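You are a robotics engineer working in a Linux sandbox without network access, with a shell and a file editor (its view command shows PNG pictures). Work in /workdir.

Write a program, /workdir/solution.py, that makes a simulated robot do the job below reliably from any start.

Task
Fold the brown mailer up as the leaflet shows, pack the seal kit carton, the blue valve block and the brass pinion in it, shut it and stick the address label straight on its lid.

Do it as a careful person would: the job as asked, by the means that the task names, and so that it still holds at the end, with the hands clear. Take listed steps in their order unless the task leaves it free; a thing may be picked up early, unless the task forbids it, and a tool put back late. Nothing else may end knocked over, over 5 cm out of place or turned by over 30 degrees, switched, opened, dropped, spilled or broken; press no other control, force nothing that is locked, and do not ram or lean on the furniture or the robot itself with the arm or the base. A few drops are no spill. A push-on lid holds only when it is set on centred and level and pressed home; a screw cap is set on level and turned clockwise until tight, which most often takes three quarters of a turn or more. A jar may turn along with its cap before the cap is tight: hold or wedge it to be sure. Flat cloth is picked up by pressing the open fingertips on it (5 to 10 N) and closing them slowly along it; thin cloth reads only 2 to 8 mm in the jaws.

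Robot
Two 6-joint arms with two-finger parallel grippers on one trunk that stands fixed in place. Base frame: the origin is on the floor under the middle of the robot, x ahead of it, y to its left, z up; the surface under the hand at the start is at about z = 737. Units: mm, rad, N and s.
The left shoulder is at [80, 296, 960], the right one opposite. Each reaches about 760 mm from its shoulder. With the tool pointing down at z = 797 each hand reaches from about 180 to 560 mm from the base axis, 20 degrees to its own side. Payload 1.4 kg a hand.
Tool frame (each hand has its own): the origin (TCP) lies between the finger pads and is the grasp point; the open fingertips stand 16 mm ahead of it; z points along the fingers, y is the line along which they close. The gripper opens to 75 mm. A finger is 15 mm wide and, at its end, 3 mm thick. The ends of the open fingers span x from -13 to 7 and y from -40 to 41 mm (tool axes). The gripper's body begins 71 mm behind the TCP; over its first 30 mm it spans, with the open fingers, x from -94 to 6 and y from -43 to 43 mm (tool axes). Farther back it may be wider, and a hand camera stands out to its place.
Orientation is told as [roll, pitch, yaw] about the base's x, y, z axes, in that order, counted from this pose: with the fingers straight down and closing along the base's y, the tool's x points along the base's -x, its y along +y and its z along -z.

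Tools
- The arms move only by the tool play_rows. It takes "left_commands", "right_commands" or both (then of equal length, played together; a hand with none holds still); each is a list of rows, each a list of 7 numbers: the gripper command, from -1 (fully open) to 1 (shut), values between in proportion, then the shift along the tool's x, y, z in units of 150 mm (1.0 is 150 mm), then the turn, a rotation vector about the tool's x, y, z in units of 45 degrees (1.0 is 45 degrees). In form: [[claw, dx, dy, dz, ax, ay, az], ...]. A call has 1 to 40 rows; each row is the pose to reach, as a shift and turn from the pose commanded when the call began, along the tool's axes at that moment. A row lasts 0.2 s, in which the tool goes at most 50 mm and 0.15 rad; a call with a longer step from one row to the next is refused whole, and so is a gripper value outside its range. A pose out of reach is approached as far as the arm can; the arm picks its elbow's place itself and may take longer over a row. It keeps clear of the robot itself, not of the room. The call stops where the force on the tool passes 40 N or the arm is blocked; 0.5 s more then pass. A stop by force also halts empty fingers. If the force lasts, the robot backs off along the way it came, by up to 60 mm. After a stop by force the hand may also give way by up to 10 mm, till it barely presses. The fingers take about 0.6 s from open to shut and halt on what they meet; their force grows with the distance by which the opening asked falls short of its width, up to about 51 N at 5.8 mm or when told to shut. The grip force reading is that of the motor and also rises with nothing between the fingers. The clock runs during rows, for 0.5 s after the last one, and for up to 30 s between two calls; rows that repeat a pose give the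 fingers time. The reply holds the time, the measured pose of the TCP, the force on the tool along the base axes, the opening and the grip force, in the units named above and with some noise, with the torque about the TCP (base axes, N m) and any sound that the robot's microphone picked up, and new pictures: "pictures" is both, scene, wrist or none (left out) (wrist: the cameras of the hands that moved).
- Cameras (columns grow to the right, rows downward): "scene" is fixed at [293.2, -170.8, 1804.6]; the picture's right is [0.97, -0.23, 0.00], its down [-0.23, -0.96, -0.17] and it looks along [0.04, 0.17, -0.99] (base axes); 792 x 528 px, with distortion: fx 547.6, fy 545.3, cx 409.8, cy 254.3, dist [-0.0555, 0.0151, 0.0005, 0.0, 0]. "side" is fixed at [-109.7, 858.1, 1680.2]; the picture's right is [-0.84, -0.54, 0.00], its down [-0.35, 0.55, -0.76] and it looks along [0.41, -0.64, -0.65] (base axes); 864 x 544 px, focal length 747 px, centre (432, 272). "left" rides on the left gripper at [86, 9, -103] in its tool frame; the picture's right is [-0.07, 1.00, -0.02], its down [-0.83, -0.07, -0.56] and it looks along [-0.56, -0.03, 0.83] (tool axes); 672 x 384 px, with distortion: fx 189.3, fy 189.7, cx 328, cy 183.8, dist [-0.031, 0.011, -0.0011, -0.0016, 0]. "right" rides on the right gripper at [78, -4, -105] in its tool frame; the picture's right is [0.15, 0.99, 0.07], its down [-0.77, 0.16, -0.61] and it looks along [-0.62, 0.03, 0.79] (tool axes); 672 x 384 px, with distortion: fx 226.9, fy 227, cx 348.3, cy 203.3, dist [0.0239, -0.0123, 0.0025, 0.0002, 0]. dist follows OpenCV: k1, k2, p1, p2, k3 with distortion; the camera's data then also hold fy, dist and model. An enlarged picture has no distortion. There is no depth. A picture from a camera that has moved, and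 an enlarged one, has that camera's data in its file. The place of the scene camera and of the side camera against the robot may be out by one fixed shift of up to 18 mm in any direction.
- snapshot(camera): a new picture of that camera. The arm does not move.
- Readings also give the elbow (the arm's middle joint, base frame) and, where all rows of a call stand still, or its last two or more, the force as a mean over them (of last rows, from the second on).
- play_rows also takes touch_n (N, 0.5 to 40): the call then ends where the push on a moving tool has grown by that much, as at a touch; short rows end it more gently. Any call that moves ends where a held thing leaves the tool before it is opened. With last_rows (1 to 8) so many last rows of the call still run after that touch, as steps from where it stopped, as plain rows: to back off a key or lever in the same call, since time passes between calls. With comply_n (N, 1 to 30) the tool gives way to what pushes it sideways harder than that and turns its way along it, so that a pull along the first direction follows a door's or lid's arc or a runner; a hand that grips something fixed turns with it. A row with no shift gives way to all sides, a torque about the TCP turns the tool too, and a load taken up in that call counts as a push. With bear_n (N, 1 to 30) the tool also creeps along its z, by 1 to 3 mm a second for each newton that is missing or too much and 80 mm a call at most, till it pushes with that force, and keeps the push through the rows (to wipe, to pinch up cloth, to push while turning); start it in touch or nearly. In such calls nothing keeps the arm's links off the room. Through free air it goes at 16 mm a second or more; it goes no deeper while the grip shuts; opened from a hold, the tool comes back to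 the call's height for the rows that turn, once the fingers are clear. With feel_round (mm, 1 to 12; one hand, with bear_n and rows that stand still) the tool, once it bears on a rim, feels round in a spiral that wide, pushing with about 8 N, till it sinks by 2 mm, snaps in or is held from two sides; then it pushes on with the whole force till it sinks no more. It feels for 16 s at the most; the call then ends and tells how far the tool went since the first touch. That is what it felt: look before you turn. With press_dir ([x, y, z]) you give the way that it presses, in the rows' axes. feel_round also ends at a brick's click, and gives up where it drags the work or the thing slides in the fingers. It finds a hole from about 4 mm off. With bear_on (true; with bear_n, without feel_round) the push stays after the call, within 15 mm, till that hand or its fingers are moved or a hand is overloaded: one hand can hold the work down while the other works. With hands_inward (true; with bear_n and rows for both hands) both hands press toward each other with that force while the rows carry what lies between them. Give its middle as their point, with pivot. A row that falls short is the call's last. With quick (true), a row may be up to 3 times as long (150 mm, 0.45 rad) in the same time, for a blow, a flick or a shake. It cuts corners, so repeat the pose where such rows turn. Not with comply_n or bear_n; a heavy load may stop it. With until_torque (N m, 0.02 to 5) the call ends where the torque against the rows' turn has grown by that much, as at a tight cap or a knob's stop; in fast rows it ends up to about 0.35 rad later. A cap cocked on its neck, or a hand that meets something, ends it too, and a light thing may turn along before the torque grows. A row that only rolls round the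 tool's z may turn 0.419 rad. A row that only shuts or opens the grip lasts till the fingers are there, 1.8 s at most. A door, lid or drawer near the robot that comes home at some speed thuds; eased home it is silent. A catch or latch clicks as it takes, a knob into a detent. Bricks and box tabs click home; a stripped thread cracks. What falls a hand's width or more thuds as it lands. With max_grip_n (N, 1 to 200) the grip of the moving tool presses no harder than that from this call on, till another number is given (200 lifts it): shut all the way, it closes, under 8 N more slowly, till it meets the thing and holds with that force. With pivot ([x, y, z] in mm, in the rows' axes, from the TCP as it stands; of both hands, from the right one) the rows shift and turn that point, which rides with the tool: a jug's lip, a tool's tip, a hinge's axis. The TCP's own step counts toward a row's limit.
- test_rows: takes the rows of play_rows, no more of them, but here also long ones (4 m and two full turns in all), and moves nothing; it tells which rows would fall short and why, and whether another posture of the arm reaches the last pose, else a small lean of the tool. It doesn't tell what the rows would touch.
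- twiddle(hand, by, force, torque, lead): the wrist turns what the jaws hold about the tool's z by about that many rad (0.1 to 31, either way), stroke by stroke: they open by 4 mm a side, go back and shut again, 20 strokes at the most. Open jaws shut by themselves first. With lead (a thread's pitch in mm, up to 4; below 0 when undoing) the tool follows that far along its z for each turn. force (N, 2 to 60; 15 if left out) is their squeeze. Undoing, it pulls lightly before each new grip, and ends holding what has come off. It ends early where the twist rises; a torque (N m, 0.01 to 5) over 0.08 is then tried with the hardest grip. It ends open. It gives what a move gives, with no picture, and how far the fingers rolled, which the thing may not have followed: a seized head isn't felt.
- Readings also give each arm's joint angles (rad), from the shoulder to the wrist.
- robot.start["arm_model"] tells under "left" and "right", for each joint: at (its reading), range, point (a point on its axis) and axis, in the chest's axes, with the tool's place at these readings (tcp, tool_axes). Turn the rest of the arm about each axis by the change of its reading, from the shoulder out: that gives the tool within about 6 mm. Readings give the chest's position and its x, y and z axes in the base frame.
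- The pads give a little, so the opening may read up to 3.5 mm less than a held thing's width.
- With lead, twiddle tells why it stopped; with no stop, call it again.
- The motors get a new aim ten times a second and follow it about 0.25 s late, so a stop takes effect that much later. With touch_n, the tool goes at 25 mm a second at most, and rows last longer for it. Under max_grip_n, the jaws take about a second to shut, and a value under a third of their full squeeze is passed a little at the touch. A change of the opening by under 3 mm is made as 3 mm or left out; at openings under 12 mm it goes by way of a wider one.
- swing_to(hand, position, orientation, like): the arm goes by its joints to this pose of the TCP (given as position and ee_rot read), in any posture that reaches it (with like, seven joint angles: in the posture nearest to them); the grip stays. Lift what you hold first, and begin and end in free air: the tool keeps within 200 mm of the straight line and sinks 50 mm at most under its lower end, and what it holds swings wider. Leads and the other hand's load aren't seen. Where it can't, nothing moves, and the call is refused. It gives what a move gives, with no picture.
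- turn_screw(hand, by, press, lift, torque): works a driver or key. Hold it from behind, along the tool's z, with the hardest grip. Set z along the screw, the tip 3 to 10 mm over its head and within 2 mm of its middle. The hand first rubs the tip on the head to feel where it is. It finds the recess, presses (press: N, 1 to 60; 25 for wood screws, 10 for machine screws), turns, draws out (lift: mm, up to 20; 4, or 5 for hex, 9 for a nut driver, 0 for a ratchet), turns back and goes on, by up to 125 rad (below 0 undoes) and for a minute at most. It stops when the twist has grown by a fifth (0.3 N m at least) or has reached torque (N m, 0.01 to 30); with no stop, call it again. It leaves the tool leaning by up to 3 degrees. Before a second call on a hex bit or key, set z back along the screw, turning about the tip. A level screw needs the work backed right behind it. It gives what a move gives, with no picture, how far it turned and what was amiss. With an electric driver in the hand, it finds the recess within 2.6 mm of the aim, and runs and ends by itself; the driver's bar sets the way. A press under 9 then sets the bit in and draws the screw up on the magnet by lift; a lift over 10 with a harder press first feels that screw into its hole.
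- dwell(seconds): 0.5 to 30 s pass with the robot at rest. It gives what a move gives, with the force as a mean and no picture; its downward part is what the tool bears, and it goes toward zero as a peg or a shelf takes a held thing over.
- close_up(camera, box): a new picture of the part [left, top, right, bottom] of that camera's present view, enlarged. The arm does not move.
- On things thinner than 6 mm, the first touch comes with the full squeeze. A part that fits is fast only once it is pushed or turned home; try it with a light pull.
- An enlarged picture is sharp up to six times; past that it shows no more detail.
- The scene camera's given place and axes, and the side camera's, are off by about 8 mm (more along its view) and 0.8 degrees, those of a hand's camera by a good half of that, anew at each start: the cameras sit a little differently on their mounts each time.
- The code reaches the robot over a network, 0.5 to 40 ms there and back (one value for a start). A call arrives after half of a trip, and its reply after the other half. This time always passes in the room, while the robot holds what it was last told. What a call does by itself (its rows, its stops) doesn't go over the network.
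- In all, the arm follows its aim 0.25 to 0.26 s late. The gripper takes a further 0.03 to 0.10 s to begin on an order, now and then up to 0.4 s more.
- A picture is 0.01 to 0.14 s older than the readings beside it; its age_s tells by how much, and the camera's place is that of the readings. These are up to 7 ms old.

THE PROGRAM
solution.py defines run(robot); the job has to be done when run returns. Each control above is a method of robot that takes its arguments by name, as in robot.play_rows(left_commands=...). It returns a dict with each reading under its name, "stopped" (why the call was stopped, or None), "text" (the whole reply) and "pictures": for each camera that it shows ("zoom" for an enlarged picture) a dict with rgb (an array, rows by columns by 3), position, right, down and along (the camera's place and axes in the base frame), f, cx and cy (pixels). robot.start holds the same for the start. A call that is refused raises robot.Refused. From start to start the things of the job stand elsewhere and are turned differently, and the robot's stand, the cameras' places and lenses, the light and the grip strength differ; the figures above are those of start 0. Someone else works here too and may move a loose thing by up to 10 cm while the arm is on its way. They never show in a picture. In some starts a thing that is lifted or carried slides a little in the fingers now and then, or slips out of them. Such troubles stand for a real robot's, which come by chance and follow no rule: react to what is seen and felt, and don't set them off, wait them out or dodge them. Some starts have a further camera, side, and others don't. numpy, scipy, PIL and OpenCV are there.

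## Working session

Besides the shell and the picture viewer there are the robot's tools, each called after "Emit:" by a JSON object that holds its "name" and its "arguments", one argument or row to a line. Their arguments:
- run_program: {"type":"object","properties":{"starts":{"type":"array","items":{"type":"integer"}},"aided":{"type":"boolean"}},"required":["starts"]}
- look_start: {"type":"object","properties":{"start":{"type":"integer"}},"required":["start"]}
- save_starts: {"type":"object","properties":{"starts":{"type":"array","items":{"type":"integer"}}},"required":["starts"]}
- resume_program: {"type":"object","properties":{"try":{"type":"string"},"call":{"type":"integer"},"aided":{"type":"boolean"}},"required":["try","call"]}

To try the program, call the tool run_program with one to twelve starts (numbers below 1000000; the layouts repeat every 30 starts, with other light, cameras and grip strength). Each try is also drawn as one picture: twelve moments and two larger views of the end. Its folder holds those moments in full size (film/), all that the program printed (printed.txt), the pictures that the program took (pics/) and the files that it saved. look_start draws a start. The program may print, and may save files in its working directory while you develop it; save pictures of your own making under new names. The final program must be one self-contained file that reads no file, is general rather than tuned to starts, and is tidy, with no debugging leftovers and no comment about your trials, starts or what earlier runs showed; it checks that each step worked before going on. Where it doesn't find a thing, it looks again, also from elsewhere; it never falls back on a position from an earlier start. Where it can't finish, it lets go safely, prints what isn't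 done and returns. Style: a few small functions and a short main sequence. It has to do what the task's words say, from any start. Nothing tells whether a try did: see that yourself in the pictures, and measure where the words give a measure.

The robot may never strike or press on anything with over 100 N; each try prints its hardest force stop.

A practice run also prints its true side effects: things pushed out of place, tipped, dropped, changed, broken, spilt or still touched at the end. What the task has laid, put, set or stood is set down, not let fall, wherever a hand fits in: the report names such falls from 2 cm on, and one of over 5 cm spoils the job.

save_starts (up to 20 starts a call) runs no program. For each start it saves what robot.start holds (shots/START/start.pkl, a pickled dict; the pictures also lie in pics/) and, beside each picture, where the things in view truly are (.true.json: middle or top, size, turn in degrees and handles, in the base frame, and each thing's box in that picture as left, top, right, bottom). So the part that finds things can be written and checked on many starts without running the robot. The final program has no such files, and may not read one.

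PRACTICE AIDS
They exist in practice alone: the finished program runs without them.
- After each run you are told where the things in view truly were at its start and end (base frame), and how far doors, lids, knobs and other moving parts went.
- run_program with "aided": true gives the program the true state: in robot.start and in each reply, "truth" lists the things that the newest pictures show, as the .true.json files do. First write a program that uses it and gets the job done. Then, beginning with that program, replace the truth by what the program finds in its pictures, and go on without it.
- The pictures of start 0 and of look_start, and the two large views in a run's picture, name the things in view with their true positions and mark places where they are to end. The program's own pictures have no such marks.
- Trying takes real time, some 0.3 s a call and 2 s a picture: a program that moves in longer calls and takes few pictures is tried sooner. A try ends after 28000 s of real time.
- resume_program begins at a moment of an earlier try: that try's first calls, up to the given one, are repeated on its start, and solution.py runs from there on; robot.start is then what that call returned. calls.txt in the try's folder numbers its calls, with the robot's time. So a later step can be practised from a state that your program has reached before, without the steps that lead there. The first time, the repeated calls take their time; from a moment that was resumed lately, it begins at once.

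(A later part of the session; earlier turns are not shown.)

```bash
cd /workdir; cat src/find.py; diff -r old/src_100 src | head -150
```

```text
# ---------------------------------------------------------------- finding the things

LOOKS = [((0, 60, 120), -Z, Y - X), ((40, 190, 50), (0, -0.1, -1), -X), ((0, 120, 60), (0, -1.2, -1), -X),
         ((60, 60, 50), (0.6, -0.3, -1), -X), ((20, 40, 50), (0.6, -0.4, -1), Y), ((-90, 70, 50), -Z, Y),
         ((-60, 200, 100), -Z, Y - X)]


def seek(bench, name):
    """Looks for a thing all over the table, if need be with the hands' cameras too. Returns its place and heading."""
    bench.park()
    depth = 760 if name in PARTS else 650
    wanted = PATTERNS.get(name) or bench.box.pattern(), vec(780 - depth / 2, 80, bench.box.pose[2]), depth, 1420
    found = [spot(bench.overview(), *wanted)]
    for hand, x, y in (bench.left, 390, 340), (bench.left, 280, 520), (bench.right, 390, -380):
        if found[-1][0] < 0.42:
            bench.swing(hand, vec(x, y, 950), DOWN)
            found.append(spot(bench.view(hand), *wanted))
            bench.park(hand)
    score, place, heading = max(found, key=lambda f: f[0])
    spotted(bench, name, score, place, heading, len(found))  #DEV
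    bench.expect(score > 0.32, f"the {name} is not to be seen")
    return place, heading


def calibrate(bench, around):
    """Learns where the hands and the cameras truly are, from pictures of the flat blank taken around a given pose."""
    views = {hand: [] for hand in bench.hands}
    for hand in bench.hands:
        bench.go(hand, to(gap=75))
        for p, pointing, camera_side in LOOKS:
            p, R = around.placed(hand.sign, p, attitude(pointing, camera_side))[:2]
            if room(bench.blocks, hand.sign, *hand.aim_for(p, R, 0 * X), 75) > 6:
                with suppress(Failed):
                    bench.travel(hand, p, R)
                    views[hand].append(bench.view(hand))
        bench.park(hand)
    everything = sum(views.values(), [bench.overview(bench.box(90, 0, 0), 330)])
    keep(bench, *everything)  #DEV
    if not bench.scene_error.any():
        bench.scene_error[:3] = rough_shift(everything[1:], bench.box)
        bench.box.pose[:3] += bench.scene_error[:3]
    unknowns = [(bench.box.pose, (30, 30, 10, 5)), (bench.scene_error, SCENE_SPREAD)] + [(hand.error, ARM_SPREAD) for hand in views]
    count = align(everything, bench.box, unknowns, 40, [match_fingertips(v) for v in views.values()])
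    calibrated(bench, count, len(everything))  #DEV
    if count < 200 * len(everything):
        for error, _ in unknowns[1:]:
            error[:] = 0
        raise Failed("the cameras do not agree on where the mailer lies")


def map_table(bench):
    """The bare top is what has the table's smoothly changing colour and hangs together with the mailer's place."""
    view, grid = bench.overview(), TABLE + bench.box.pose[2] * Z
    rgb, colour, (x, y, _) = sample(view.rgb, view.pixels(grid)), table_colour(view, grid), np.moveaxis(grid / 500, -1, 0)
    terms = np.dstack([x ** 0, x, y, x * x, x * y, y * y])
    for limit in 0.5, 0.4, 0.35:
        top = contrast(rgb, colour)[..., 3] < limit
        colour = (terms @ np.linalg.lstsq(terms[top], rgb[top], rcond=None)[0]).clip(0)
    shade = (contrast(rgb, 0.85 * colour)[..., 3] < 0.35) & (grid @ X > bench.box.pose[0] + 100)  # nearer, it may be the floor
    card = covered(bench.box.faces(), bench.box(1e4 * Z), grid.reshape(-1, 3)).reshape(top.shape)
    parts = [np.linalg.norm(grid - place, axis=-1) < 55 for place, _ in bench.parts.values()]
    top = ndimage.median_filter(top, 5) | ndimage.binary_dilation(card, iterations=2) | np.any(parts, axis=0)
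    top |= ndimage.binary_erosion(shade | ndimage.binary_dilation(card, iterations=3), iterations=2)
    cores = ndimage.label(ndimage.distance_transform_edt(top) > 10)[0]
    top = ndimage.distance_transform_edt(cores != np.median(cores[card & (cores > 0)])) <= 10
    top |= card | ndimage.binary_closing(top, iterations=4)
    bench.free_top = 5 * (ndimage.distance_transform_edt(top) - ndimage.distance_transform_edt(~top))
    save(np.nan_to_num(np.where((abs(bench.free_top) < 6)[..., None], (255, 0, 0), rgb))[::-1, ::-1].astype(np.uint8))  #DEV


def fit_label(view, label):
    """Fits the label's outline to a picture, from several headings."""
    tries = [Label(*label.pose + (0, 0, 0, turn)) for turn in (0, -12, 12, -24, 24)]
    label.pose = max(tries, key=lambda each: align([view], each, [(each.pose, (8, 8, 0, 5))], 14)).pose


def find_label(bench):
    place, heading = seek(bench, "label")
    label = bench.label
    label.pose[:] = *place + 75 * Z, heading
    fit_label(bench.overview(label.pose[:3], 160), label)
    spotted(bench, 'label', 1, label.pose[:3], label.pose[3], 0)  #DEV
    bench.blocks = [*BODY, (label.pose[:3] + 23 * toward(X, Y, label.pose[3]) - 75 * Z, label.pose[3], (71, 60, 75))]


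def survey(bench):
    place, heading = seek(bench, "mailer")
    bench.box = Mailer(*place, heading)
    calibrate(bench, Mailer(380, 0, 820, 0))
    find_label(bench)
    for _ in range(2):
        if label_grip(bench, (-1, 1))[1] < 5:
            nudge_feeder(bench)
    bench.label.camera_side = label_grip(bench, (-1, 1))[0][1]
    bench.parts = {name: seek(bench, name) for name in PARTS}
    map_table(bench)


# ---------------------------------------------------------------- making room

NEAREST = 290  # how near to the robot the hands can still work on the mailer


def apart(a, b):
    """How far poses of the mailer are from each other, in mm at its flaps."""
    return np.sqrt((a - b) ** 2 @ vec(1, 1, 0, 9))


class Need:
    """The space that one way of doing a step takes around the mailer, and the place chosen for it."""

    def __init__(self, bench, box, action):
        rehearsal = Rehearsal(bench, box)
        action(rehearsal)
        self.action, self.fold, self.poses = action, rehearsal.box.fold, list(rehearsal.poses.values())
        grid = box(ground(100 * X, 480, 480, 60).reshape(-1, 3))
        self.outline = box.local(np.vstack([rim(box)[0], grid[covered(box.faces(), box(1e4 * Z), grid)]])) * LEVEL
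        self.place = None

    def room(self, bench, places):
        least, R = self.spare(bench, places) / 2, np.array([spin(heading * Z) for heading in places[:, 3]])
        for sign, p, axes, gap in self.poses:
            fit = least > -15
            least[fit] = np.minimum(least[fit], room(bench.blocks, sign, places[fit, :3] + R[fit] @ p, R[fit] @ axes, gap))
        return least

    def spare(self, bench, places):
        """How far the outline stays from what is in its way. It may hang over the table's near edge."""
        spokes = np.array([self.outline @ spin(heading * Z).T for heading in places[:, 3]])
        edge, overhang = places[:, None, :3] + spokes, (0.3 + abs(self.outline @ Y) / 500) * (67 - spokes @ X).clip(0)
        return np.minimum((bench.inland(edge) + overhang).min(1), outside(edge, *bench.blocks[-1]))

    def route(self, bench, start):
        """Poses from `start` to the chosen place, each moved aside as far as the outline needs, but not under the robot's chest."""
        aside = np.array([(x, y, 0, 0) for x in range(-120, 41, 8) for y in range(-80, 81, 16)])
        poses = np.linspace(start, self.place, int(apart(start, self.place) / 20) + 3)[1:]
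        poses[:, 2] = start[2]
        for pose in poses[:-1]:
            moves = aside[pose[0] + aside[:, 0] >= min(start[0], NEAREST)]
            pose += moves[(self.spare(bench, pose + moves).clip(None, 6) - np.linalg.norm(moves, axis=1) / 3).argmax()]
        return poses


def make_plan(bench):
    """Chooses how each step is done and where the mailer lies for it, so that the hands have room and it is seldom moved."""
    z, options = bench.box.pose[2], {}
    places = np.array([(x, y, z, h) for x in range(NEAREST, 451, 10) for y in range(-100, 221, 20) for h in range(-40, 36, 5)])
    box, cost = Mailer(390, 0, z, 0), apart(places, bench.box.pose) / 100

    def trips(place):
        return apart(places, place) / 40 + 2 * (places != place).any(1)

    for name, (_, _, ways) in STEPS.items():
        needs = [Need(bench, box, way) for way in ways]
        rooms = np.array([need.room(bench, places) for need in needs])
        cost = [(trips(place) + cost).min() for place in places] + 10 * np.exp(-rooms.max(0) / 3) + (apart(places, box.pose) / 180) ** 2
        options[name], box.fold = (needs, rooms, cost), needs[0].fold
    best = cost.argmin()
    for name, (needs, rooms, cost) in reversed(options.items()):
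        best = (trips(places[best]) + cost).argmin()
        bench.plan = {name: needs[rooms[:, best].clip(None, 10).argmax()], **bench.plan}
        bench.plan[name].place = places[best]
        bench.plan[name].note = f'{rooms[:, best].max():.0f}' + 'abcd'[rooms[:, best].clip(None, 10).argmax()] * (len(rooms) > 1)  #DEV
    planned(bench)  #DEV


def make_room(bench, name):
    """Slides the mailer to the place chosen for a step, unless it lies well enough."""
    need, slide = bench.plan[name], STEPS[name][0]
    for slack in 2, 2, 2.5, 3, 4, 6:
        here, there = need.room(bench, np.array([bench.box.pose, need.place]))
        if apart(bench.box.pose, need.place) < (32 if here > min(there - slack, 5) else 2.5 * slack):
            return
        bench.park()
        log('  route', *('(%.0f,%.0f,%.0f)' % tuple(p[[0, 1, 3]]) for p in need.route(bench, bench.box.pose)))  #DEV
        slide(bench, [pose for pose in need.route(bench, bench.box.pose) if abs(pose[3] - bench.box.pose[3]) < 42])
        bench.locate()
    raise Failed("the mailer does not slide to where there is room")


def drag(bench, route, grip=vec(10, 140, 3)):
    """Presses a fingertip of each hand on the mailer and slides it along. The fingers go a quarter farther, as they creep on the card."""
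    box, heading = bench.box, (bench.box.pose[3] + route[-1][3]) / 2
    stops = [box] + [Mailer(*box.pose + 1.25 * (pose - box.pose)) for pose in route]
    askew = spin(-heading * Z) * (0.87, 0.87, 1) if abs(heading) > 32 else np.eye(3)

    def stroke(choice):
        p, R = choice
        return [to(box(p + 40 * Z), R, 0), *landing(box(p), 8),
                *(to(b(p), force=3 * unit(b(p) - a(p)) - 8 * Z, speed=300) for a, b in zip(stops, stops[1:]))]

    strokes = {}
    for hand in bench.hands:
        p = askew @ (grip * (1, hand.sign, 1))
        out = unit((box(p) - shoulder(hand.sign)) * LEVEL)
        choices = [(p + ahead * X, attitude(k * out - Z - 0.2 * hand.sign * Y, side))
                   for ahead in (0, 35) for side in (-X, hand.sign * np.cross(Z, out)) for k in (0, 0.3, 0.6)]
        strokes[hand] = stroke(bench.easiest(hand, choices, stroke)[0])
        bench.travel(hand, *strokes[hand][0][:2])
    bench.move({hand: path[:4] for hand, path in strokes.items()})
    bench.move({hand: path[4:] for hand, path in strokes.items()})
    state(bench, 'drag')  #DEV
    for _ in range(2):
        bench.move({hand: [to(hand.p + (path[-1][0] - hand.at).clip(-8, 8) * LEVEL, force=None)] for hand, path in strokes.items()})
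    state(bench, 'drag')  #DEV
    bench.move({hand: [to(hand.at, force=-8 * Z), to(), to(hand.at + 20 * Z)] for hand in strokes})
    box.pose[:] = route[-1]
    bench.retreat()
diff -r old/src_100/bench.py src/bench.py
15c15
<         self.scene_error, self.blocks, self.free_top, self.busy = np.zeros(6), BODY, None, "left"
---
>         self.scene_error, self.blocks, self.free_top, self.busy, self.doubted = np.zeros(6), BODY, None, "left", 0 * X
174a175,177
> 
>     def locate(self):
>         pass
diff -r old/src_100/find.py src/find.py
60a61
>     shade = (contrast(rgb, 0.85 * colour)[..., 3] < 0.35) & (grid @ X > bench.box.pose[0] + 100)  # nearer, it may be the floor
63a65
>     top |= ndimage.binary_erosion(shade | ndimage.binary_dilation(card, iterations=3), iterations=2)
100a103,105
> NEAREST = 290  # how near to the robot the hands can still work on the mailer
> 
> 
131c136
<         """Poses from `start` to the chosen place, each moved aside as far as the outline needs."""
---
>         """Poses from `start` to the chosen place, each moved aside as far as the outline needs, but not under the robot's chest."""
136c141,142
<             pose += aside[(self.spare(bench, pose + aside).clip(None, 6) - np.linalg.norm(aside, axis=1) / 3).argmax()]
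---
>             moves = aside[pose[0] + aside[:, 0] >= min(start[0], NEAREST)]
>             pose += moves[(self.spare(bench, pose + moves).clip(None, 6) - np.linalg.norm(moves, axis=1) / 3).argmax()]
143c149
<     places = np.array([(x, y, z, h) for x in range(290, 451, 10) for y in range(-100, 221, 20) for h in range(-40, 36, 5)])
---
>     places = np.array([(x, y, z, h) for x in range(NEAREST, 451, 10) for y in range(-100, 221, 20) for h in range(-40, 36, 5)])
170a177
>         log('  route', *('(%.0f,%.0f,%.0f)' % tuple(p[[0, 1, 3]]) for p in need.route(bench, bench.box.pose)))  #DEV
diff -r old/src_100/fold.py src/fold.py
93,94c93,94
< def bend_front(bench, side, y):
<     hand, crease, R = getattr(bench, side), vec(-66.5, y, 0), attitude((0.1, -0.2, -1), Y)
---
> def bend_over(bench, hand, y):
>     crease, R, angle = vec(-66.5, y, 0), attitude((0.1, -0.2, -1), Y), bench.box.fold["front"][0]
96c96,102
<     lift_edge(bench, hand, crease, -X, 69, R, 60, gap=50)
---
>     if angle < 45:
>         lift_edge(bench, hand, crease, -X, 69, R, 60, gap=50)
>     else:
>         wall = crease + 56 * toward(-X, Z, angle - 5)
>         bench.reach(hand, wall + 75 * Z, R)
>         bench.work(hand, to(gap=50), to(wall, speed=80))
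>         state(bench, 'again')  #DEV
106a113,120
> 
> 
> def bend_front(bench, side, y):
>     """Bends the front wall over till it stays upright, or its ears would stand too high for the side walls."""
>     for _ in range(3):
>         if bench.box.fold["front"] < 82.5:
>             bend_over(bench, getattr(bench, side), y)
>             bench.locate()
diff -r old/src_100/pack.py src/pack.py
37c37,38
<     """Looks at a part from close by and, if it still lies as it did, takes it. Tells whether the hand has it."""
---
>     """Looks at a part from close by and, if it still lies as it did, takes it. Tells whether the hand has it.
>     Where the close look leaves a doubt, it is taken only once it has been sought anew and found in the same place."""
40c41
<     bench.go(hand, to(gap=75))
---
>     bench.go(hand, to(place + 42 * Z, gap=75))
46c47,49
<         return False
---
>         last, bench.doubted, now, turn = bench.doubted, place, place, 0
>         if np.linalg.norm(place - last) > 6:
>             return False
102,103c105,106
<     turns = np.degrees(np.arctan2(*(places - shoulder(1)).T[1::-1]) - np.arctan2(-hand.R[0, 1], hand.R[1, 1]))
<     R = np.array([spin(turn * Z) @ hand.R for turn in turns])
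---
>     turns = np.array([spin(turn * Z) for turn in np.degrees(np.arctan2(*(places - shoulder(1)).T[1::-1]))])
>     R, packing = turns @ spin(np.degrees(np.arctan2(*hand.R[:2, 1])) * Z) @ hand.R, turns @ leaning(LEAN, 0)
105c108
<                    *(8 * room(bench.blocks + blocks, 1, places + up * Z, R, 75) for up in (0, 110))], axis=0)
---
>                    *(8 * room(bench.blocks + blocks, 1, places + up * Z, axes, 75) for up in (0, 110) for axes in (R, packing))], axis=0)
124c127,128
<     for _ in range(12):
---
>     tries = 5 * list(PARTS)
>     while True:
126,127c130,131
<         amiss = [name for name, spare in zip(bench.parts, free)
<                  if spare < 68 or packing_grip(bench, name, Mailer(*bench.plan["pack the " + name].place))[1] < 6]
---
>         amiss = [name for name, spare in zip(bench.parts, free) if name in tries
>                  and (spare < 68 or packing_grip(bench, name, Mailer(*bench.plan["pack the " + name].place))[1] < 6)]
130a135
>         tries.remove(name)
```

```bash
cd /workdir; ./lg 102_start249 bend earL 200; ls runs | tail -n 5; ./lg 103_start249 bend earL 200; cat src/dev.py | head -90
```

```text
#### 102_start249
== bend call 145
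 loc k8 0.81 [379. 105. -8.] err [0.3 0.1 -0.1] F=6
[hold] 234 l=(26,-1,-3 e -1,-4,6 w0 F1.7,-0.2,-17.0 N17)
[edge] 240 l=(23,-3,-3 e 2,-2,6 w0 F-2.7,0.5,-16.8 N17) r=(-108,-42,1 e -3,0,-0 w50 F6.0,0.3,-2.9 N9) FW=4
[lift] 241 l=(26,-2,-2 e -1,-3,5 w0 F-1.9,-0.1,-17.1 N15) r=(-86,-48,42 e 11,6,17 w50 F5.9,-0.9,1.4 N8) box=396,103,736,-6,0 FW=39
[80] 242 l=(29,-1,-2 e -4,-4,5 w0 F-1.7,-0.5,-12.2 N11) r=(-71,-49,58 e 6,-1,-2 w20 F5.1,1.5,-1.4 N4) box=402,101,736,-4,0 FW=62
[95] 244 r=(-40,-48,64 e -12,-2,-7 w20 F4.8,0.8,-2.2 N4) FW=89
[110] 245 r=(-25,-47,63 e -14,-3,-9 w20 F4.7,0.7,-4.0 N6) FW=104
[125] 246 l=(28,-1,1 e -3,-4,2 w0 F-2.6,-0.9,-9.1 N8) r=(-16,-47,55 e -10,-3,-8 w20 F3.7,1.0,-5.0 N6) FW=116 LOW=-2 LWT=2
[140] 248 r=(-12,-47,43 e -4,-3,-5 w20 F3.3,0.6,-5.4 N11) FW=125 LFE=1 LOW=0
[152] 249 r=(-9,-47,41 e -0,-3,-12 w21 F3.6,2.7,-9.4 N10) FW=129
[156] 250 r=(-7,-48,39 e -2,-2,-13 w22 F5.6,3.0,-14.3 N15) FW=133
[158] 251 r=(-5,-48,36 e -2,-2,-12 w22 F7.5,3.3,-19.0 N18) FW=135 LFE=-1 RFE=-2
[over] 255 l=(29,-0,-0 e -4,-5,3 w0 F-0.1,-1.1,-8.6 N8) r=(-6,-46,39 e -2,-4,-15 w22 F3.3,3.2,-8.8 N9)
NOTE 3 20 stopped in row 3 (right hand): the held thing left the tool; the commanded pose is now the measured one
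 loc k9 0.82 [390. 102. -4.] err [0.2 0.1 0.4] F=79
 stray 0
== earL call 167
102_start251
102_start268
102_start269
103_start249
104_start242
#### 103_start249
== bend call 145
 loc k1 0.82 [379. 104. -9.] err [0.3 -0.3 0.8] F=6
[hold] 232 l=(26,-2,-2 e -1,-3,5 w0 F1.6,-0.1,-17.0 N17) r=(-38,-229,159 e -1,-1,1 w60 F-0.4,-0.6,1.2 N2) box=391,104,736,-9,0 FW=6 LFE=8
[edge] 238 l=(23,-3,-3 e 2,-2,6 w0 F-2.7,0.5,-16.8 N17) r=(-108,-43,1 e -3,1,-0 w50 F6.1,0.6,-3.2 N6) FW=3
[lift] 239 l=(26,-1,-2 e -1,-4,5 w0 F-1.7,-0.5,-17.4 N14) r=(-85,-49,43 e 10,7,17 w50 F5.7,-1.0,1.4 N8) box=396,103,736,-6,0 FW=39
[80] 241 l=(29,-0,-1 e -4,-5,4 w0 F-1.7,-0.7,-12.4 N13) r=(-71,-50,58 e 6,-0,-1 w21 F5.4,1.5,-1.3 N6) box=402,101,736,-4,0 FW=61
[95] 242 r=(-41,-49,64 e -11,-1,-7 w21 F5.1,1.4,-2.7 N5) FW=87
[110] 243 r=(-25,-48,63 e -14,-2,-9 w21 F4.7,0.7,-4.0 N8) FW=103
[125] 245 l=(28,-1,1 e -3,-4,2 w0 F-2.6,-1.1,-9.1 N11) r=(-18,-48,53 e -8,-2,-6 w20 F4.3,0.7,-4.8 N8) FW=113 LOW=-2
[140] 246 r=(-21,-48,42 e 5,-2,-4 w21 F4.5,1.0,-6.0 N12) FW=116 LWT=2
[152] 248 l=(30,-0,1 e -5,-5,2 w0 F-0.6,-1.4,-9.1 N8) r=(-24,-47,36 e 14,-3,-7 w20 F5.2,2.4,-9.0 N7) FW=114 LFE=6
[156] 248 r=(-24,-48,34 e 16,-2,-9 w21 F7.2,3.2,-14.7 N13)
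[158] 249 l=(28,-1,0 e -3,-4,3 w0 F-2.8,-1.1,-9.0 N10) r=(-23,-49,32 e 16,-1,-8 w21 F8.8,3.1,-19.4 N22)
NOTE 16 17 stopped in row 16 (right hand): the held thing left the tool; the commanded pose is now the measured one
[over] 254 l=(31,-0,-0 e -6,-5,3 w0 F-0.1,-1.2,-8.5 N10) r=(-12,-53,22 e 4,3,2 w20 F1.2,0.6,-2.1 N3) box=429,100,736,-2,0 FW=84 LFE=8 LOW=0
 loc k2 0.86 [417. 100. -2.] err [0.4 0.1 0.4] F=64
[hold] 267 l=(27,-1,-3 e -2,-4,6 w0 F1.4,-0.3,-17.0 N17) r=(-102,-219,159 e -3,-1,1 w20 F-3.0,-0.3,2.2 N1) FW=63
RETRY Failed(Refused('it found no way there; nothing moved')) carry_out:1687 bend_front:1120 bend_over:1101 reach:709 travel:704 swing:253 swing:251
[exc] 269 r=(-102,-483,202 e 2,-0,1 w20 F0,0.3,0.7 N1)

 loc k3 0.73 [417. 101. -2.] err [0.4 0.3 0.3] F=8
 route (408,101,-4) (398,100,-6) (389,100,-8) (380,100,-10)
[drag] 291 l=(-15,135,0 e 3,-1,3 w0 F-1.6,-0.9,-7.0 N9) r=(-53,-143,2 e -8,1,1 w0 F-3.3,-0.3,-7.4 N10) box=403,98,736,-5,0
[drag] 292 l=(-17,134,0 e 14,-2,3 w0 F-1.1,-1.1,-6.9 N8) r=(-62,-143,1 e -5,2,2 w0 F-3.3,-0.2,-7.3 N7) box=399,97,736,-6,0
 loc k4 0.73 [387. 98. -6.] err [0.5 0.3 0.6] F=9
[hold] 310 l=(27,-1,-3 e -2,-4,6 w0 F1.5,-0.3,-17.2 N15) r=(-319,-676,222 e -1,3,1 w14 F-0.1,0.2,0.4 N2)
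[edge] 318 l=(22,-4,-3 e 3,-1,6 w0 F-2.7,0.7,-16.6 N16) r=(-116,-53,-11 e 5,11,-1 w49 F7.4,1.9,-5.2 N10) FW=81
[lift] 320 l=(24,-3,-3 e 1,-2,6 w0 F-1.8,0.4,-16.8 N15) r=(-79,-49,47 e 3,7,15 w50 F4.2,-0.7,1.1 N7) FW=102
[80] 321 r=(-64,-51,55 e -2,1,1 w20 F3.3,0.2,1.4 N7)
[95] 323 l=(24,-4,1 e 1,-1,2 w0 F-2.7,-0.1,-10.7 N9) r=(-46,-52,58 e -6,2,-1 w20 F4.8,0.1,-0.5 N6) FW=118 LOW=-3
[110] 324 l=(22,-3,0 e 3,-2,3 w0 F-2.8,-0.2,-8.7 N8) r=(-19,-51,60 e -19,1,-6 w20 F2.9,0.3,-2.0 N5) FW=122 LFE=2 LOW=0
[125] 325 r=(-10,-51,53 e -16,1,-5 w20 F2.5,0.4,-3.5 N4) FW=132 LFE=0
[140] 327 r=(-6,-50,48 e -10,0,-10 w20 F3.2,2.3,-7.5 N12) FW=138 LFE=-4 RFE=-4
[152] 328 l=(24,-2,-0 e 1,-3,3 w0 F-0.3,-0.5,-8.6 N8) r=(-4,-44,43 e -6,-6,-14 w20 F3.1,2.1,-8.6 N11) FW=142 LFE=-15 RFE=-14
[156] 328 r=(-2,-44,40 e -6,-6,-14 w20 F5.1,2.4,-13.2 N13) FW=145 LFE=-22 RFE=-21
[158] 329 r=(-1,-44,36 e -7,-6,-12 w20 F6.5,2.1,-17.0 N17) FW=148 LFE=-31 RFE=-31
[over] 333 r=(-1,-42,39 e -6,-8,-15 w20 F2.1,2.4,-7.1 N8)
 loc k5 0.85 [388. 98. -5.] err [0.9 0.2 0.2] F=85
 loc k6 0.85 [388. 98. -5.] err [1. 0.1 0.2] F=85
 stray 0
== earL call 216


import time, json, pickle, base64, zlib
np.set_printoptions(precision=1, suppress=True, linewidth=200)
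RETRUE = True; TRUTH = {}; LAST = {}; CAMS = {}; NPIC = [0]; CALLS = [0]; REPLY = [None]; SOUNDS = []
def log(*a):
    with open('log.txt', 'a') as f: print(*a, file=f)
def short(n): return ''.join(w[0] for w in n.replace('brown mailer ', '').split()).upper()
class Spy:
    def __init__(s, robot):
        s.robot, s.start, s.Refused = robot, robot.start, robot.Refused; s.see(robot.start)
    def see(s, r):
        TRUTH.update({t['name']: t for t in r.get('truth', [])})
        if 't' in r: REPLY[0] = r
        SOUNDS.extend(l for l in r.get('text', '').split('\n') if 'sound' in l.lower() or 'click' in l or 'thud' in l)
        return r
    def __getattr__(s, n):
        def call(**k):
            r = getattr(s.robot, n)(**k); CALLS[0] += 1
            return s.see(r)
        return call
def true_box():
    m = TRUTH['brown mailer']
    return Mailer(m['centre'][0], m['centre'][1], m['centre'][2] - 1.5, m['yaw'] + 90)
def state(A, tag=''):
    if isinstance(A, Rehearsal): return
    m = TRUTH.get('brown mailer', {})
    loc = A.box.local if A.box else (lambda p: p)
    f = lambda v: ','.join(f'{x:.0f}' for x in v)
    items = {h.side[0]: f"({f(loc(h.at))} e {f(loc(h.p)-loc(h.at))} w{h.width:.0f} F{','.join(f'{x:.1f}' for x in (h.force@A.box.R if A.box else h.force))} N{np.linalg.norm(REPLY[0][h.side+'_ft_force']):.0f})" for h in A.hands}
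    for h in A.hands:
        if np.abs(h.at - LAST.get(h.side, 0)).max() < 1.5 and np.abs(h.p - LAST.get(h.side + 'p', 0)).max() < .1: del items[h.side[0]]
        else: LAST[h.side] = h.at; LAST[h.side + 'p'] = h.p
    if m:
        now = np.r_[m['centre'], m['yaw'] + 90, m['tilt']]
        if np.abs(now - LAST.get('m', 0)).max() > 1.5: items['box'] = f(now); LAST['m'] = now
    for k in 'carton', 'block', 'pinion', 'label':
        if NAMES[k] in TRUTH:
            t = TRUTH[NAMES[k]]; now = np.r_[t['centre'], t['yaw'], t['tilt']]
            if np.abs(now - LAST.setdefault('@' + k, now)).max() > 1.5: p, h = gauge(now[:3], now[3]); items[k] = f(np.r_[loc(p), h - A.box.pose[3], now[4]]); LAST['@' + k] = now
    items.update({short(n): round(t['now']) for n, t in sorted(TRUTH.items()) if 'now' in t and abs(t['now'] - LAST.get(short(n), 0)) > 1.5})
    log(f"[{tag}] {REPLY[0].get('t'):.0f}", ' '.join(f'{k}={v}' for k, v in items.items()), *SOUNDS); SOUNDS.clear()
    LAST.update(items)
def proj(c, P):
    d = np.atleast_2d(P) - c['position']; z = d @ c['along']
    return np.c_[c['cx'] + c['f'] * (d @ c['right']) / z, c['cy'] + c['f'] * (d @ c['down']) / z]
def shot(A, tag='', p=(0, 0, 60), size=260, cam='side'):
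    if isinstance(A, Rehearsal): return
    p = A.box(p)
    if cam not in A.robot.start['pictures']: cam = 'scene'
    c = A.robot.start['pictures'][cam]; u = proj(c, p)[0]; r = size * c['f'] / ((p - c['position']) @ c['along']); H, W = c['rgb'].shape[:2]
    box = [int(max(0, u[0] - r)), int(max(0, u[1] - r * .63)), int(min(W, u[0] + r)), int(min(H, u[1] + r * .63))]
    rgb = A.robot.snapshot(camera=cam)['pictures'][cam]['rgb'] if cam in ('left', 'right') else A.robot.close_up(camera=cam, box=box)['pictures']['zoom']['rgb']
    save(rgb, tag)
def save(rgb, tag=''):
    im = np.ascontiguousarray(rgb[:, :, ::-1]); NPIC[0] += 1
    cv2.putText(im, tag, (5, 50), 0, 0.9, (0, 0, 255), 2)
    cv2.imwrite(f's{NPIC[0]:02d}.jpg', im)
def overlay(view, thing, tag=''):
    im = view.data['rgb'].copy()
    for c, _ in thing.faces():
        P = np.vstack([np.linspace(a, b, 12) for a, b in zip(c, np.roll(c, -1, 0))])
        cv2.polylines(im, [(view.pixels(P) * 16).astype(np.int32)], True, (255, 0, 0), 1, cv2.LINE_AA, 4)
    save(im, tag)
def freeze(o):
    if isinstance(o, (Mailer, Label, Need)): return ('@' + type(o).__name__, freeze(o.__dict__))
    if callable(o): return ('#', o.func.__name__, o.keywords) if isinstance(o, partial) else ('#', o.__name__, {})
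    return {k: freeze(v) for k, v in o.items()} if isinstance(o, dict) else o
def thaw(o):
    if isinstance(o, tuple) and isinstance(o[0], str) and o[0][0] == '@':
        n = object.__new__(globals()[o[0][1:]]); n.__dict__.update(thaw(o[1])); return n
    if isinstance(o, tuple) and isinstance(o[0], str) and o[0] == '#': return partial(globals()[o[1]], **o[2])
    return {k: thaw(v) for k, v in o.items()} if isinstance(o, dict) else o
NAMES = dict(mailer='brown mailer', label='address label', carton='seal kit carton', block='blue valve block', pinion='brass pinion')
GAUGE = []; NK = [0]
def gauge(p, h=0):
    if not GAUGE: return np.array(p, float), h
    T, E = Mailer(*GAUGE[0]), Mailer(*GAUGE[1]); return E(T.local(np.array(p))), h + E.pose[3] - T.pose[3]
def keep(A, *views):
    NK[0] += 1
    if 'DRY' not in globals(): pickle.dump(dict(views=[(v.data, v.hand and v.hand.side, v.reading) for v in views], err={h.side: h.error for h in A.hands}, se=A.scene_error, box=freeze(A.box), truth=TRUTH, gauge=GAUGE, parts=A.parts), open(f'k{NK[0]:02d}.pkl', 'wb'))
def spotted(A, name, score, place, heading, n):
    t = TRUTH.get(NAMES[name]); e = ''
    if t: p, h = gauge(t['centre'], t['yaw']); e = f"err {(place - p)[:2]} {(heading - h + 90) % 360 - 180 if name in ('label', 'mailer') else (heading - h + 90) % 180 - 90:.0f}"
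    log(f'  {name} {score:.2f} n{n} {place[:2].round()} {heading:.0f} {e}')
def located(A, view, count, box):
    e = ''
    if TRUTH: T = true_box(); e = f"err {(box.pose - np.append(*gauge(T.pose[:3], T.pose[3])))[[0, 1, 3]]}"
    log(f'  loc k{NK[0]} {count:.2f} {box.pose[[0, 1, 3]].round()} {e}', *(f'{short(k)}={v[0]:.0f}' for k, v in box.fold.items() if v % 90))
    if count < .7: overlay(view, box, f'k{NK[0]}')
```

```bash
cd /workdir; cat src/kin.py; cat bends.py
```

```text
import re
from contextlib import suppress
from copy import deepcopy
from functools import partial

import cv2
import numpy as np
from scipy import ndimage
from scipy.spatial import cKDTree
from scipy.spatial.transform import Rotation

X, Y, Z = np.eye(3)
LEVEL = X + Y


class Failed(Exception):
    """A step could not be done."""


# ---------------------------------------------------------------- geometry

def vec(*a):
    return np.array(a, float)


def unit(v):
    return np.asarray(v) / np.linalg.norm(v, axis=-1, keepdims=True)


def dot(a, b):
    return (a * b).sum(-1)


def spin(degrees):
    """The matrix of a rotation vector given in degrees."""
    return cv2.Rodrigues(np.radians(degrees))[0]


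def toward(a, b, degrees):
    """The direction that lies so many degrees from a toward b."""
    return a * np.cos(np.radians(degrees)) + b * np.sin(np.radians(degrees))


def attitude(pointing, camera_side):
    """Tool axes with the fingers along `pointing` and the hand camera toward `camera_side`."""
    z = unit(pointing)
    y = unit(np.cross(z, camera_side))
    return np.column_stack([np.cross(y, z), y, z])


# ---------------------------------------------------------------- arms

DOWN = attitude(-Z, -X)
TIP, WRIST = vec(-2, 0, 16), vec(-42, 0, -182.3)  # the fingertips from the TCP, and the wrist from them
STIFFNESS = vec(1400, 1400, 1400, 175, 175, 175)  # N mm for each degree
CHEST = vec(0, 0, 800), 0, (153, 425, 61)  # a block: its middle, heading and half sizes
BODY = [CHEST] + [(vec(60, y, 900), 0, (45, 45, 100)) for y in (300, -300)]
JOINT_RANGE = np.array([[-148, 173], [-88, 118], [24, 175], [-88, 88], [-88, 88], [-118, 118]])


def leaning(ahead, inward):
    """Tool axes with the camera toward the robot and the fingers pointing down, ahead and inward by these degrees."""
    return spin(-inward * X) @ spin(-ahead * Y) @ DOWN


def shoulder(sign):
    return vec(60, 300 * sign, 960)


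def joints(sign, p, R):
    """Joint angles in degrees that put the fingertips at these poses; sign is 1 for the left arm, -1 for the right."""
    wrist, (x, y, z) = p + R @ WRIST - shoulder(sign), np.moveaxis(R, -1, 0)
    out = unit(wrist * LEVEL)
    across, pitch = out @ spin(-90 * Z), np.arctan2(-z @ Z, dot(z, out))
    r, h = dot(wrist, out) - 20 - 74 * np.cos(pitch), wrist @ Z + 74 * np.sin(pitch)
    upper, fore, d = 264, np.hypot(245, 60), np.clip(np.hypot(r, h), 20, 516.2)
    lift = np.arctan2(r, h) - np.arccos((upper ** 2 + d ** 2 - fore ** 2) / (2 * upper * d))
    elbow = np.pi - np.arccos((upper ** 2 + fore ** 2 - d ** 2) / (2 * upper * fore)) + np.arctan2(60, 245)
    return np.degrees([np.arctan2(out @ Y, out @ X), lift, elbow, pitch - lift - elbow + np.pi / 2,
                       np.arcsin(dot(z, across)), np.arctan2(dot(x, across), dot(y, across))]).T


def chain(sign, q):
    """A point on each joint's axis, and the axes."""
    pan = spin(q[0] * Z)
    upper, fore, wrist = (pan @ spin(a * Y) for a in np.cumsum(q[1:4]) - (0, 90, 90))
    links = [shoulder(sign), pan @ (20, 0, 0), upper @ (0, 0, 264), fore @ (245, 0, 60), wrist @ (74, 0, 0), 0 * X]
    return np.cumsum(links, axis=0), np.array([Z, pan @ Y, pan @ Y, pan @ Y, wrist @ Z, wrist @ spin(q[4] * Z) @ X])


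def bent(sign, p, R, bends):
    """Where a pose of the fingertips gets to when the joints turn on by `bends`."""
    points, axes = chain(sign, joints(sign, p, R))
    for point, axis, bend in zip(points[::-1], axes[::-1], bends[::-1]):
        turn = spin(axis * bend)
        p, R = point + turn @ (p - point), turn @ R
    return p, R


def leeway(sign, p, R):
    """Degrees that the joints have left at these poses; below zero a pose is out of reach."""
    q = joints(sign, p, R)
    stretch = 257 - 258 * np.cos(np.radians(q[..., 2] / 2 - 7))
    return np.minimum(np.minimum(q - JOINT_RANGE[:, 0], JOINT_RANGE[:, 1] - q).min(-1), stretch)


def skin(gap):
    """Points on a hand and its camera, from the fingertips and in the hand's axes."""
    half = [(x, gap / 2 + y, -d) for d, y, xs in ((0, 2, (-6, 6)), (36, 10, (-38, 8)), (72, 26, (-92, -43, 8))) for x in xs]
    half += [(8, 44, -105), (-94, 44, -105), (108, 12, -138), (96, 12, -122), (94, 12, -153), (-12, 30, -200), (-72, 30, -200)]
    return np.vstack([half, np.multiply(half, (1, -1, 1))])


def outside(points, middle, heading, half):
    """How far the nearest of the points is from an upright block."""
    return (abs((points - middle) @ spin(heading * Z)) - half).max(-1).min(-1)


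def room(blocks, sign, p, R, gap):
    """The leeway of the joints or, where that is less, half of the mm that hand and wrist motor have to spare beside the blocks."""
    points, wrist = p[..., None, :] + skin(gap) @ np.swapaxes(R, -1, -2), p + R @ WRIST
    motor = wrist + 77 * unit(np.cross(R[..., 2], np.cross(Z, wrist - shoulder(sign))))
    spare = [np.minimum(outside(points, *block), outside(motor[..., None, :], *block) - 36) for block in blocks]
    return np.minimum(leeway(sign, p, R), np.min(spare, axis=0) / 2 - 5)
import re,glob,sys
for f in sorted(glob.glob(f'runs/{sys.argv[1]}*/log.txt')):
    st={};row=[];stage='';z0=None;z=0
    for l in open(f):
        if l.startswith('=='):
            stage=l.split()[1]
        if l[:4]=='NOTE' and stage=='bend' and 'force' in l: row.append('STOP'); break
        if l[0]!='[': continue
        st.update({k:int(v) for k,v in re.findall(r' ([A-Z]+)=(-?\d+)',l)})
        m=re.search(r'box=\S+?,\S+?,(\d+)',l)
        if m: z0=z0 or int(m[1]); z=int(m[1])-z0
        tag=l[1:l.index(']')]; e=f"{st.get('FW',0)}({st.get('LFE',0)},{st.get('RFE',0)})"+'^'*z
        if stage=='front' and tag=='flat': row.append(re.findall(r' ([lr])=',l)[-1]+e)
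        if stage=='front' and tag=='front done': row.append(e+' |')
        if stage=='bend' and tag in('95','110','125','140','152'): row.append(e)
        if tag=='bend done': row.append('| '+e)
    print(f[5:-8].replace('start',''),*row)
```

```bash
cd /workdir; python3 bends.py 102; for r in 098 097 096; do python3 bends.py $r; done
```

```text
102_234 l0(0,0) 6(8,0) | 103(8,0) 114(8,0) 129(0,0) 136(-3,-3) 142(-14,-13) | 86(-15,-18)
102_240 l0(0,0) 6(8,0) | 99(8,0) 111(8,0) 126(1,0) 134(1,0) 137(-4,-5) | 84(-6,-12)
102_241 r0(0,0) 6(0,8) | 101(0,8) 113(0,8) 127(0,1) 135(-2,-1) 140(-9,-10) | 85(-13,-8)
102_242 l0(0,0) 6(8,0) | 103(8,0) 114(8,0) 130(0,0) 136(-2,-3) 142(-16,-15) | 87(-18,-19)
102_243 l0(0,0) 6(8,0) | 99(8,0) 112(8,0) 126(1,0) 135(-1,0) 140(-10,-9) | 86(-12,-16)
102_244 r0(0,0) 6(0,8) | 103(0,8) 116(0,8) 130(0,0) 137(-4,-3) 142(-14,-15) | 87(-19,-16)
102_245 l0(0,0) 6(8,0) | 101(8,0) 112(8,0) 126(1,0) 136(-1,-2) 140(-11,-10) | 87(-18,-19)
102_249 l0(0,0) 6(8,0) | 89(8,0) 104(8,0) 116(8,0) 125(1,0) 129(1,0) | 78(7,-2)
102_250 r1(0,0) 6(0,11) | 100(0,11) 113(0,11)^^ 128(0,1) 136(-2,-2) 140(-10,-12) | 87(-20,-11)
102_251 l0(0,0) 6(8,0) | 100(8,0) 113(8,0) 127(1,0) 136(-1,-2) 141(-12,-11) | 86(-13,-16)
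102_268 l0(0,0) 6(8,0) | 103(8,0) 116(8,0) 129(0,0) 137(-3,-3) 142(-14,-13) | 87(-17,-18)
102_269 l0(0,0) 6(8,0) | 102(8,0) 114(8,0) 127(1,0) 136(-2,-2) 141(-12,-11) | 87(-21,-21)
098_217 l0(0,0) 6(8,0) | 103(8,0) 115(8,0) 128(1,0) 135(-1,-2) 141(-12,-11) | 86(-11,-15)
098_218 r3(0,0) 8(0,8) | 98(0,8) 108(0,8) 121(0,2) 134(0,0) 136(-3,-2) | 83(-7,-2)
098_222 l0(0,0) 6(8,0) | 103(8,0) 117(8,0)^^ 130(0,0) 137(-3,-4) 142(-15,-14) | 87(-18,-19)
098_223 l0(0,0) 6(8,0) | 99(8,0) 112(8,0) 126(1,0) 135(-1,-2) 140(-10,-9) | 86(-11,-15)
098_224 l0(0,0) 6(8,0) | 103(8,0) 115(8,0) 129(0,0) 137(-3,-3) 142(-16,-15) | 87(-20,-20)
098_225 r0(0,0) 6(0,8) | 103(0,8) 114(0,8) 128(0,1) 136(-2,-1) 141(-12,-13) | 86(-15,-11)
098_226 r2(0,0) 7(0,8) | 96(0,8) 107(0,8) 124(0,1) 134(0,1) 136(-3,-3) | 83(-9,-3)
098_227 l0(0,0) 6(8,0) | 102(8,0) 115(8,0) 128(1,0) 136(-2,-2) 140(-12,-11) | 86(-14,-17)
098_228 l1(0,0) 7(8,0) | 101(8,0) 114(8,0) 127(1,0) 135(-1,-2) 140(-10,-10) | 86(-14,-17)
098_229 r1(0,0) 7(0,8) | 95(0,8) 106(0,8) 119(0,8) 134(0,0) 136(-2,-2) | 83(-7,-2)
098_230 r0(0,0) 6(0,8) | 103(0,8) 116(0,8) 129(0,1) 136(-2,-2) 140(-10,-12) | 86(-17,-14)
098_780007 l0(0,0) 6(8,0) | 104(8,0) 117(8,0)^^ 129(0,0) 137(-3,-4) 142(-15,-14) | 87(-18,-19)
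```

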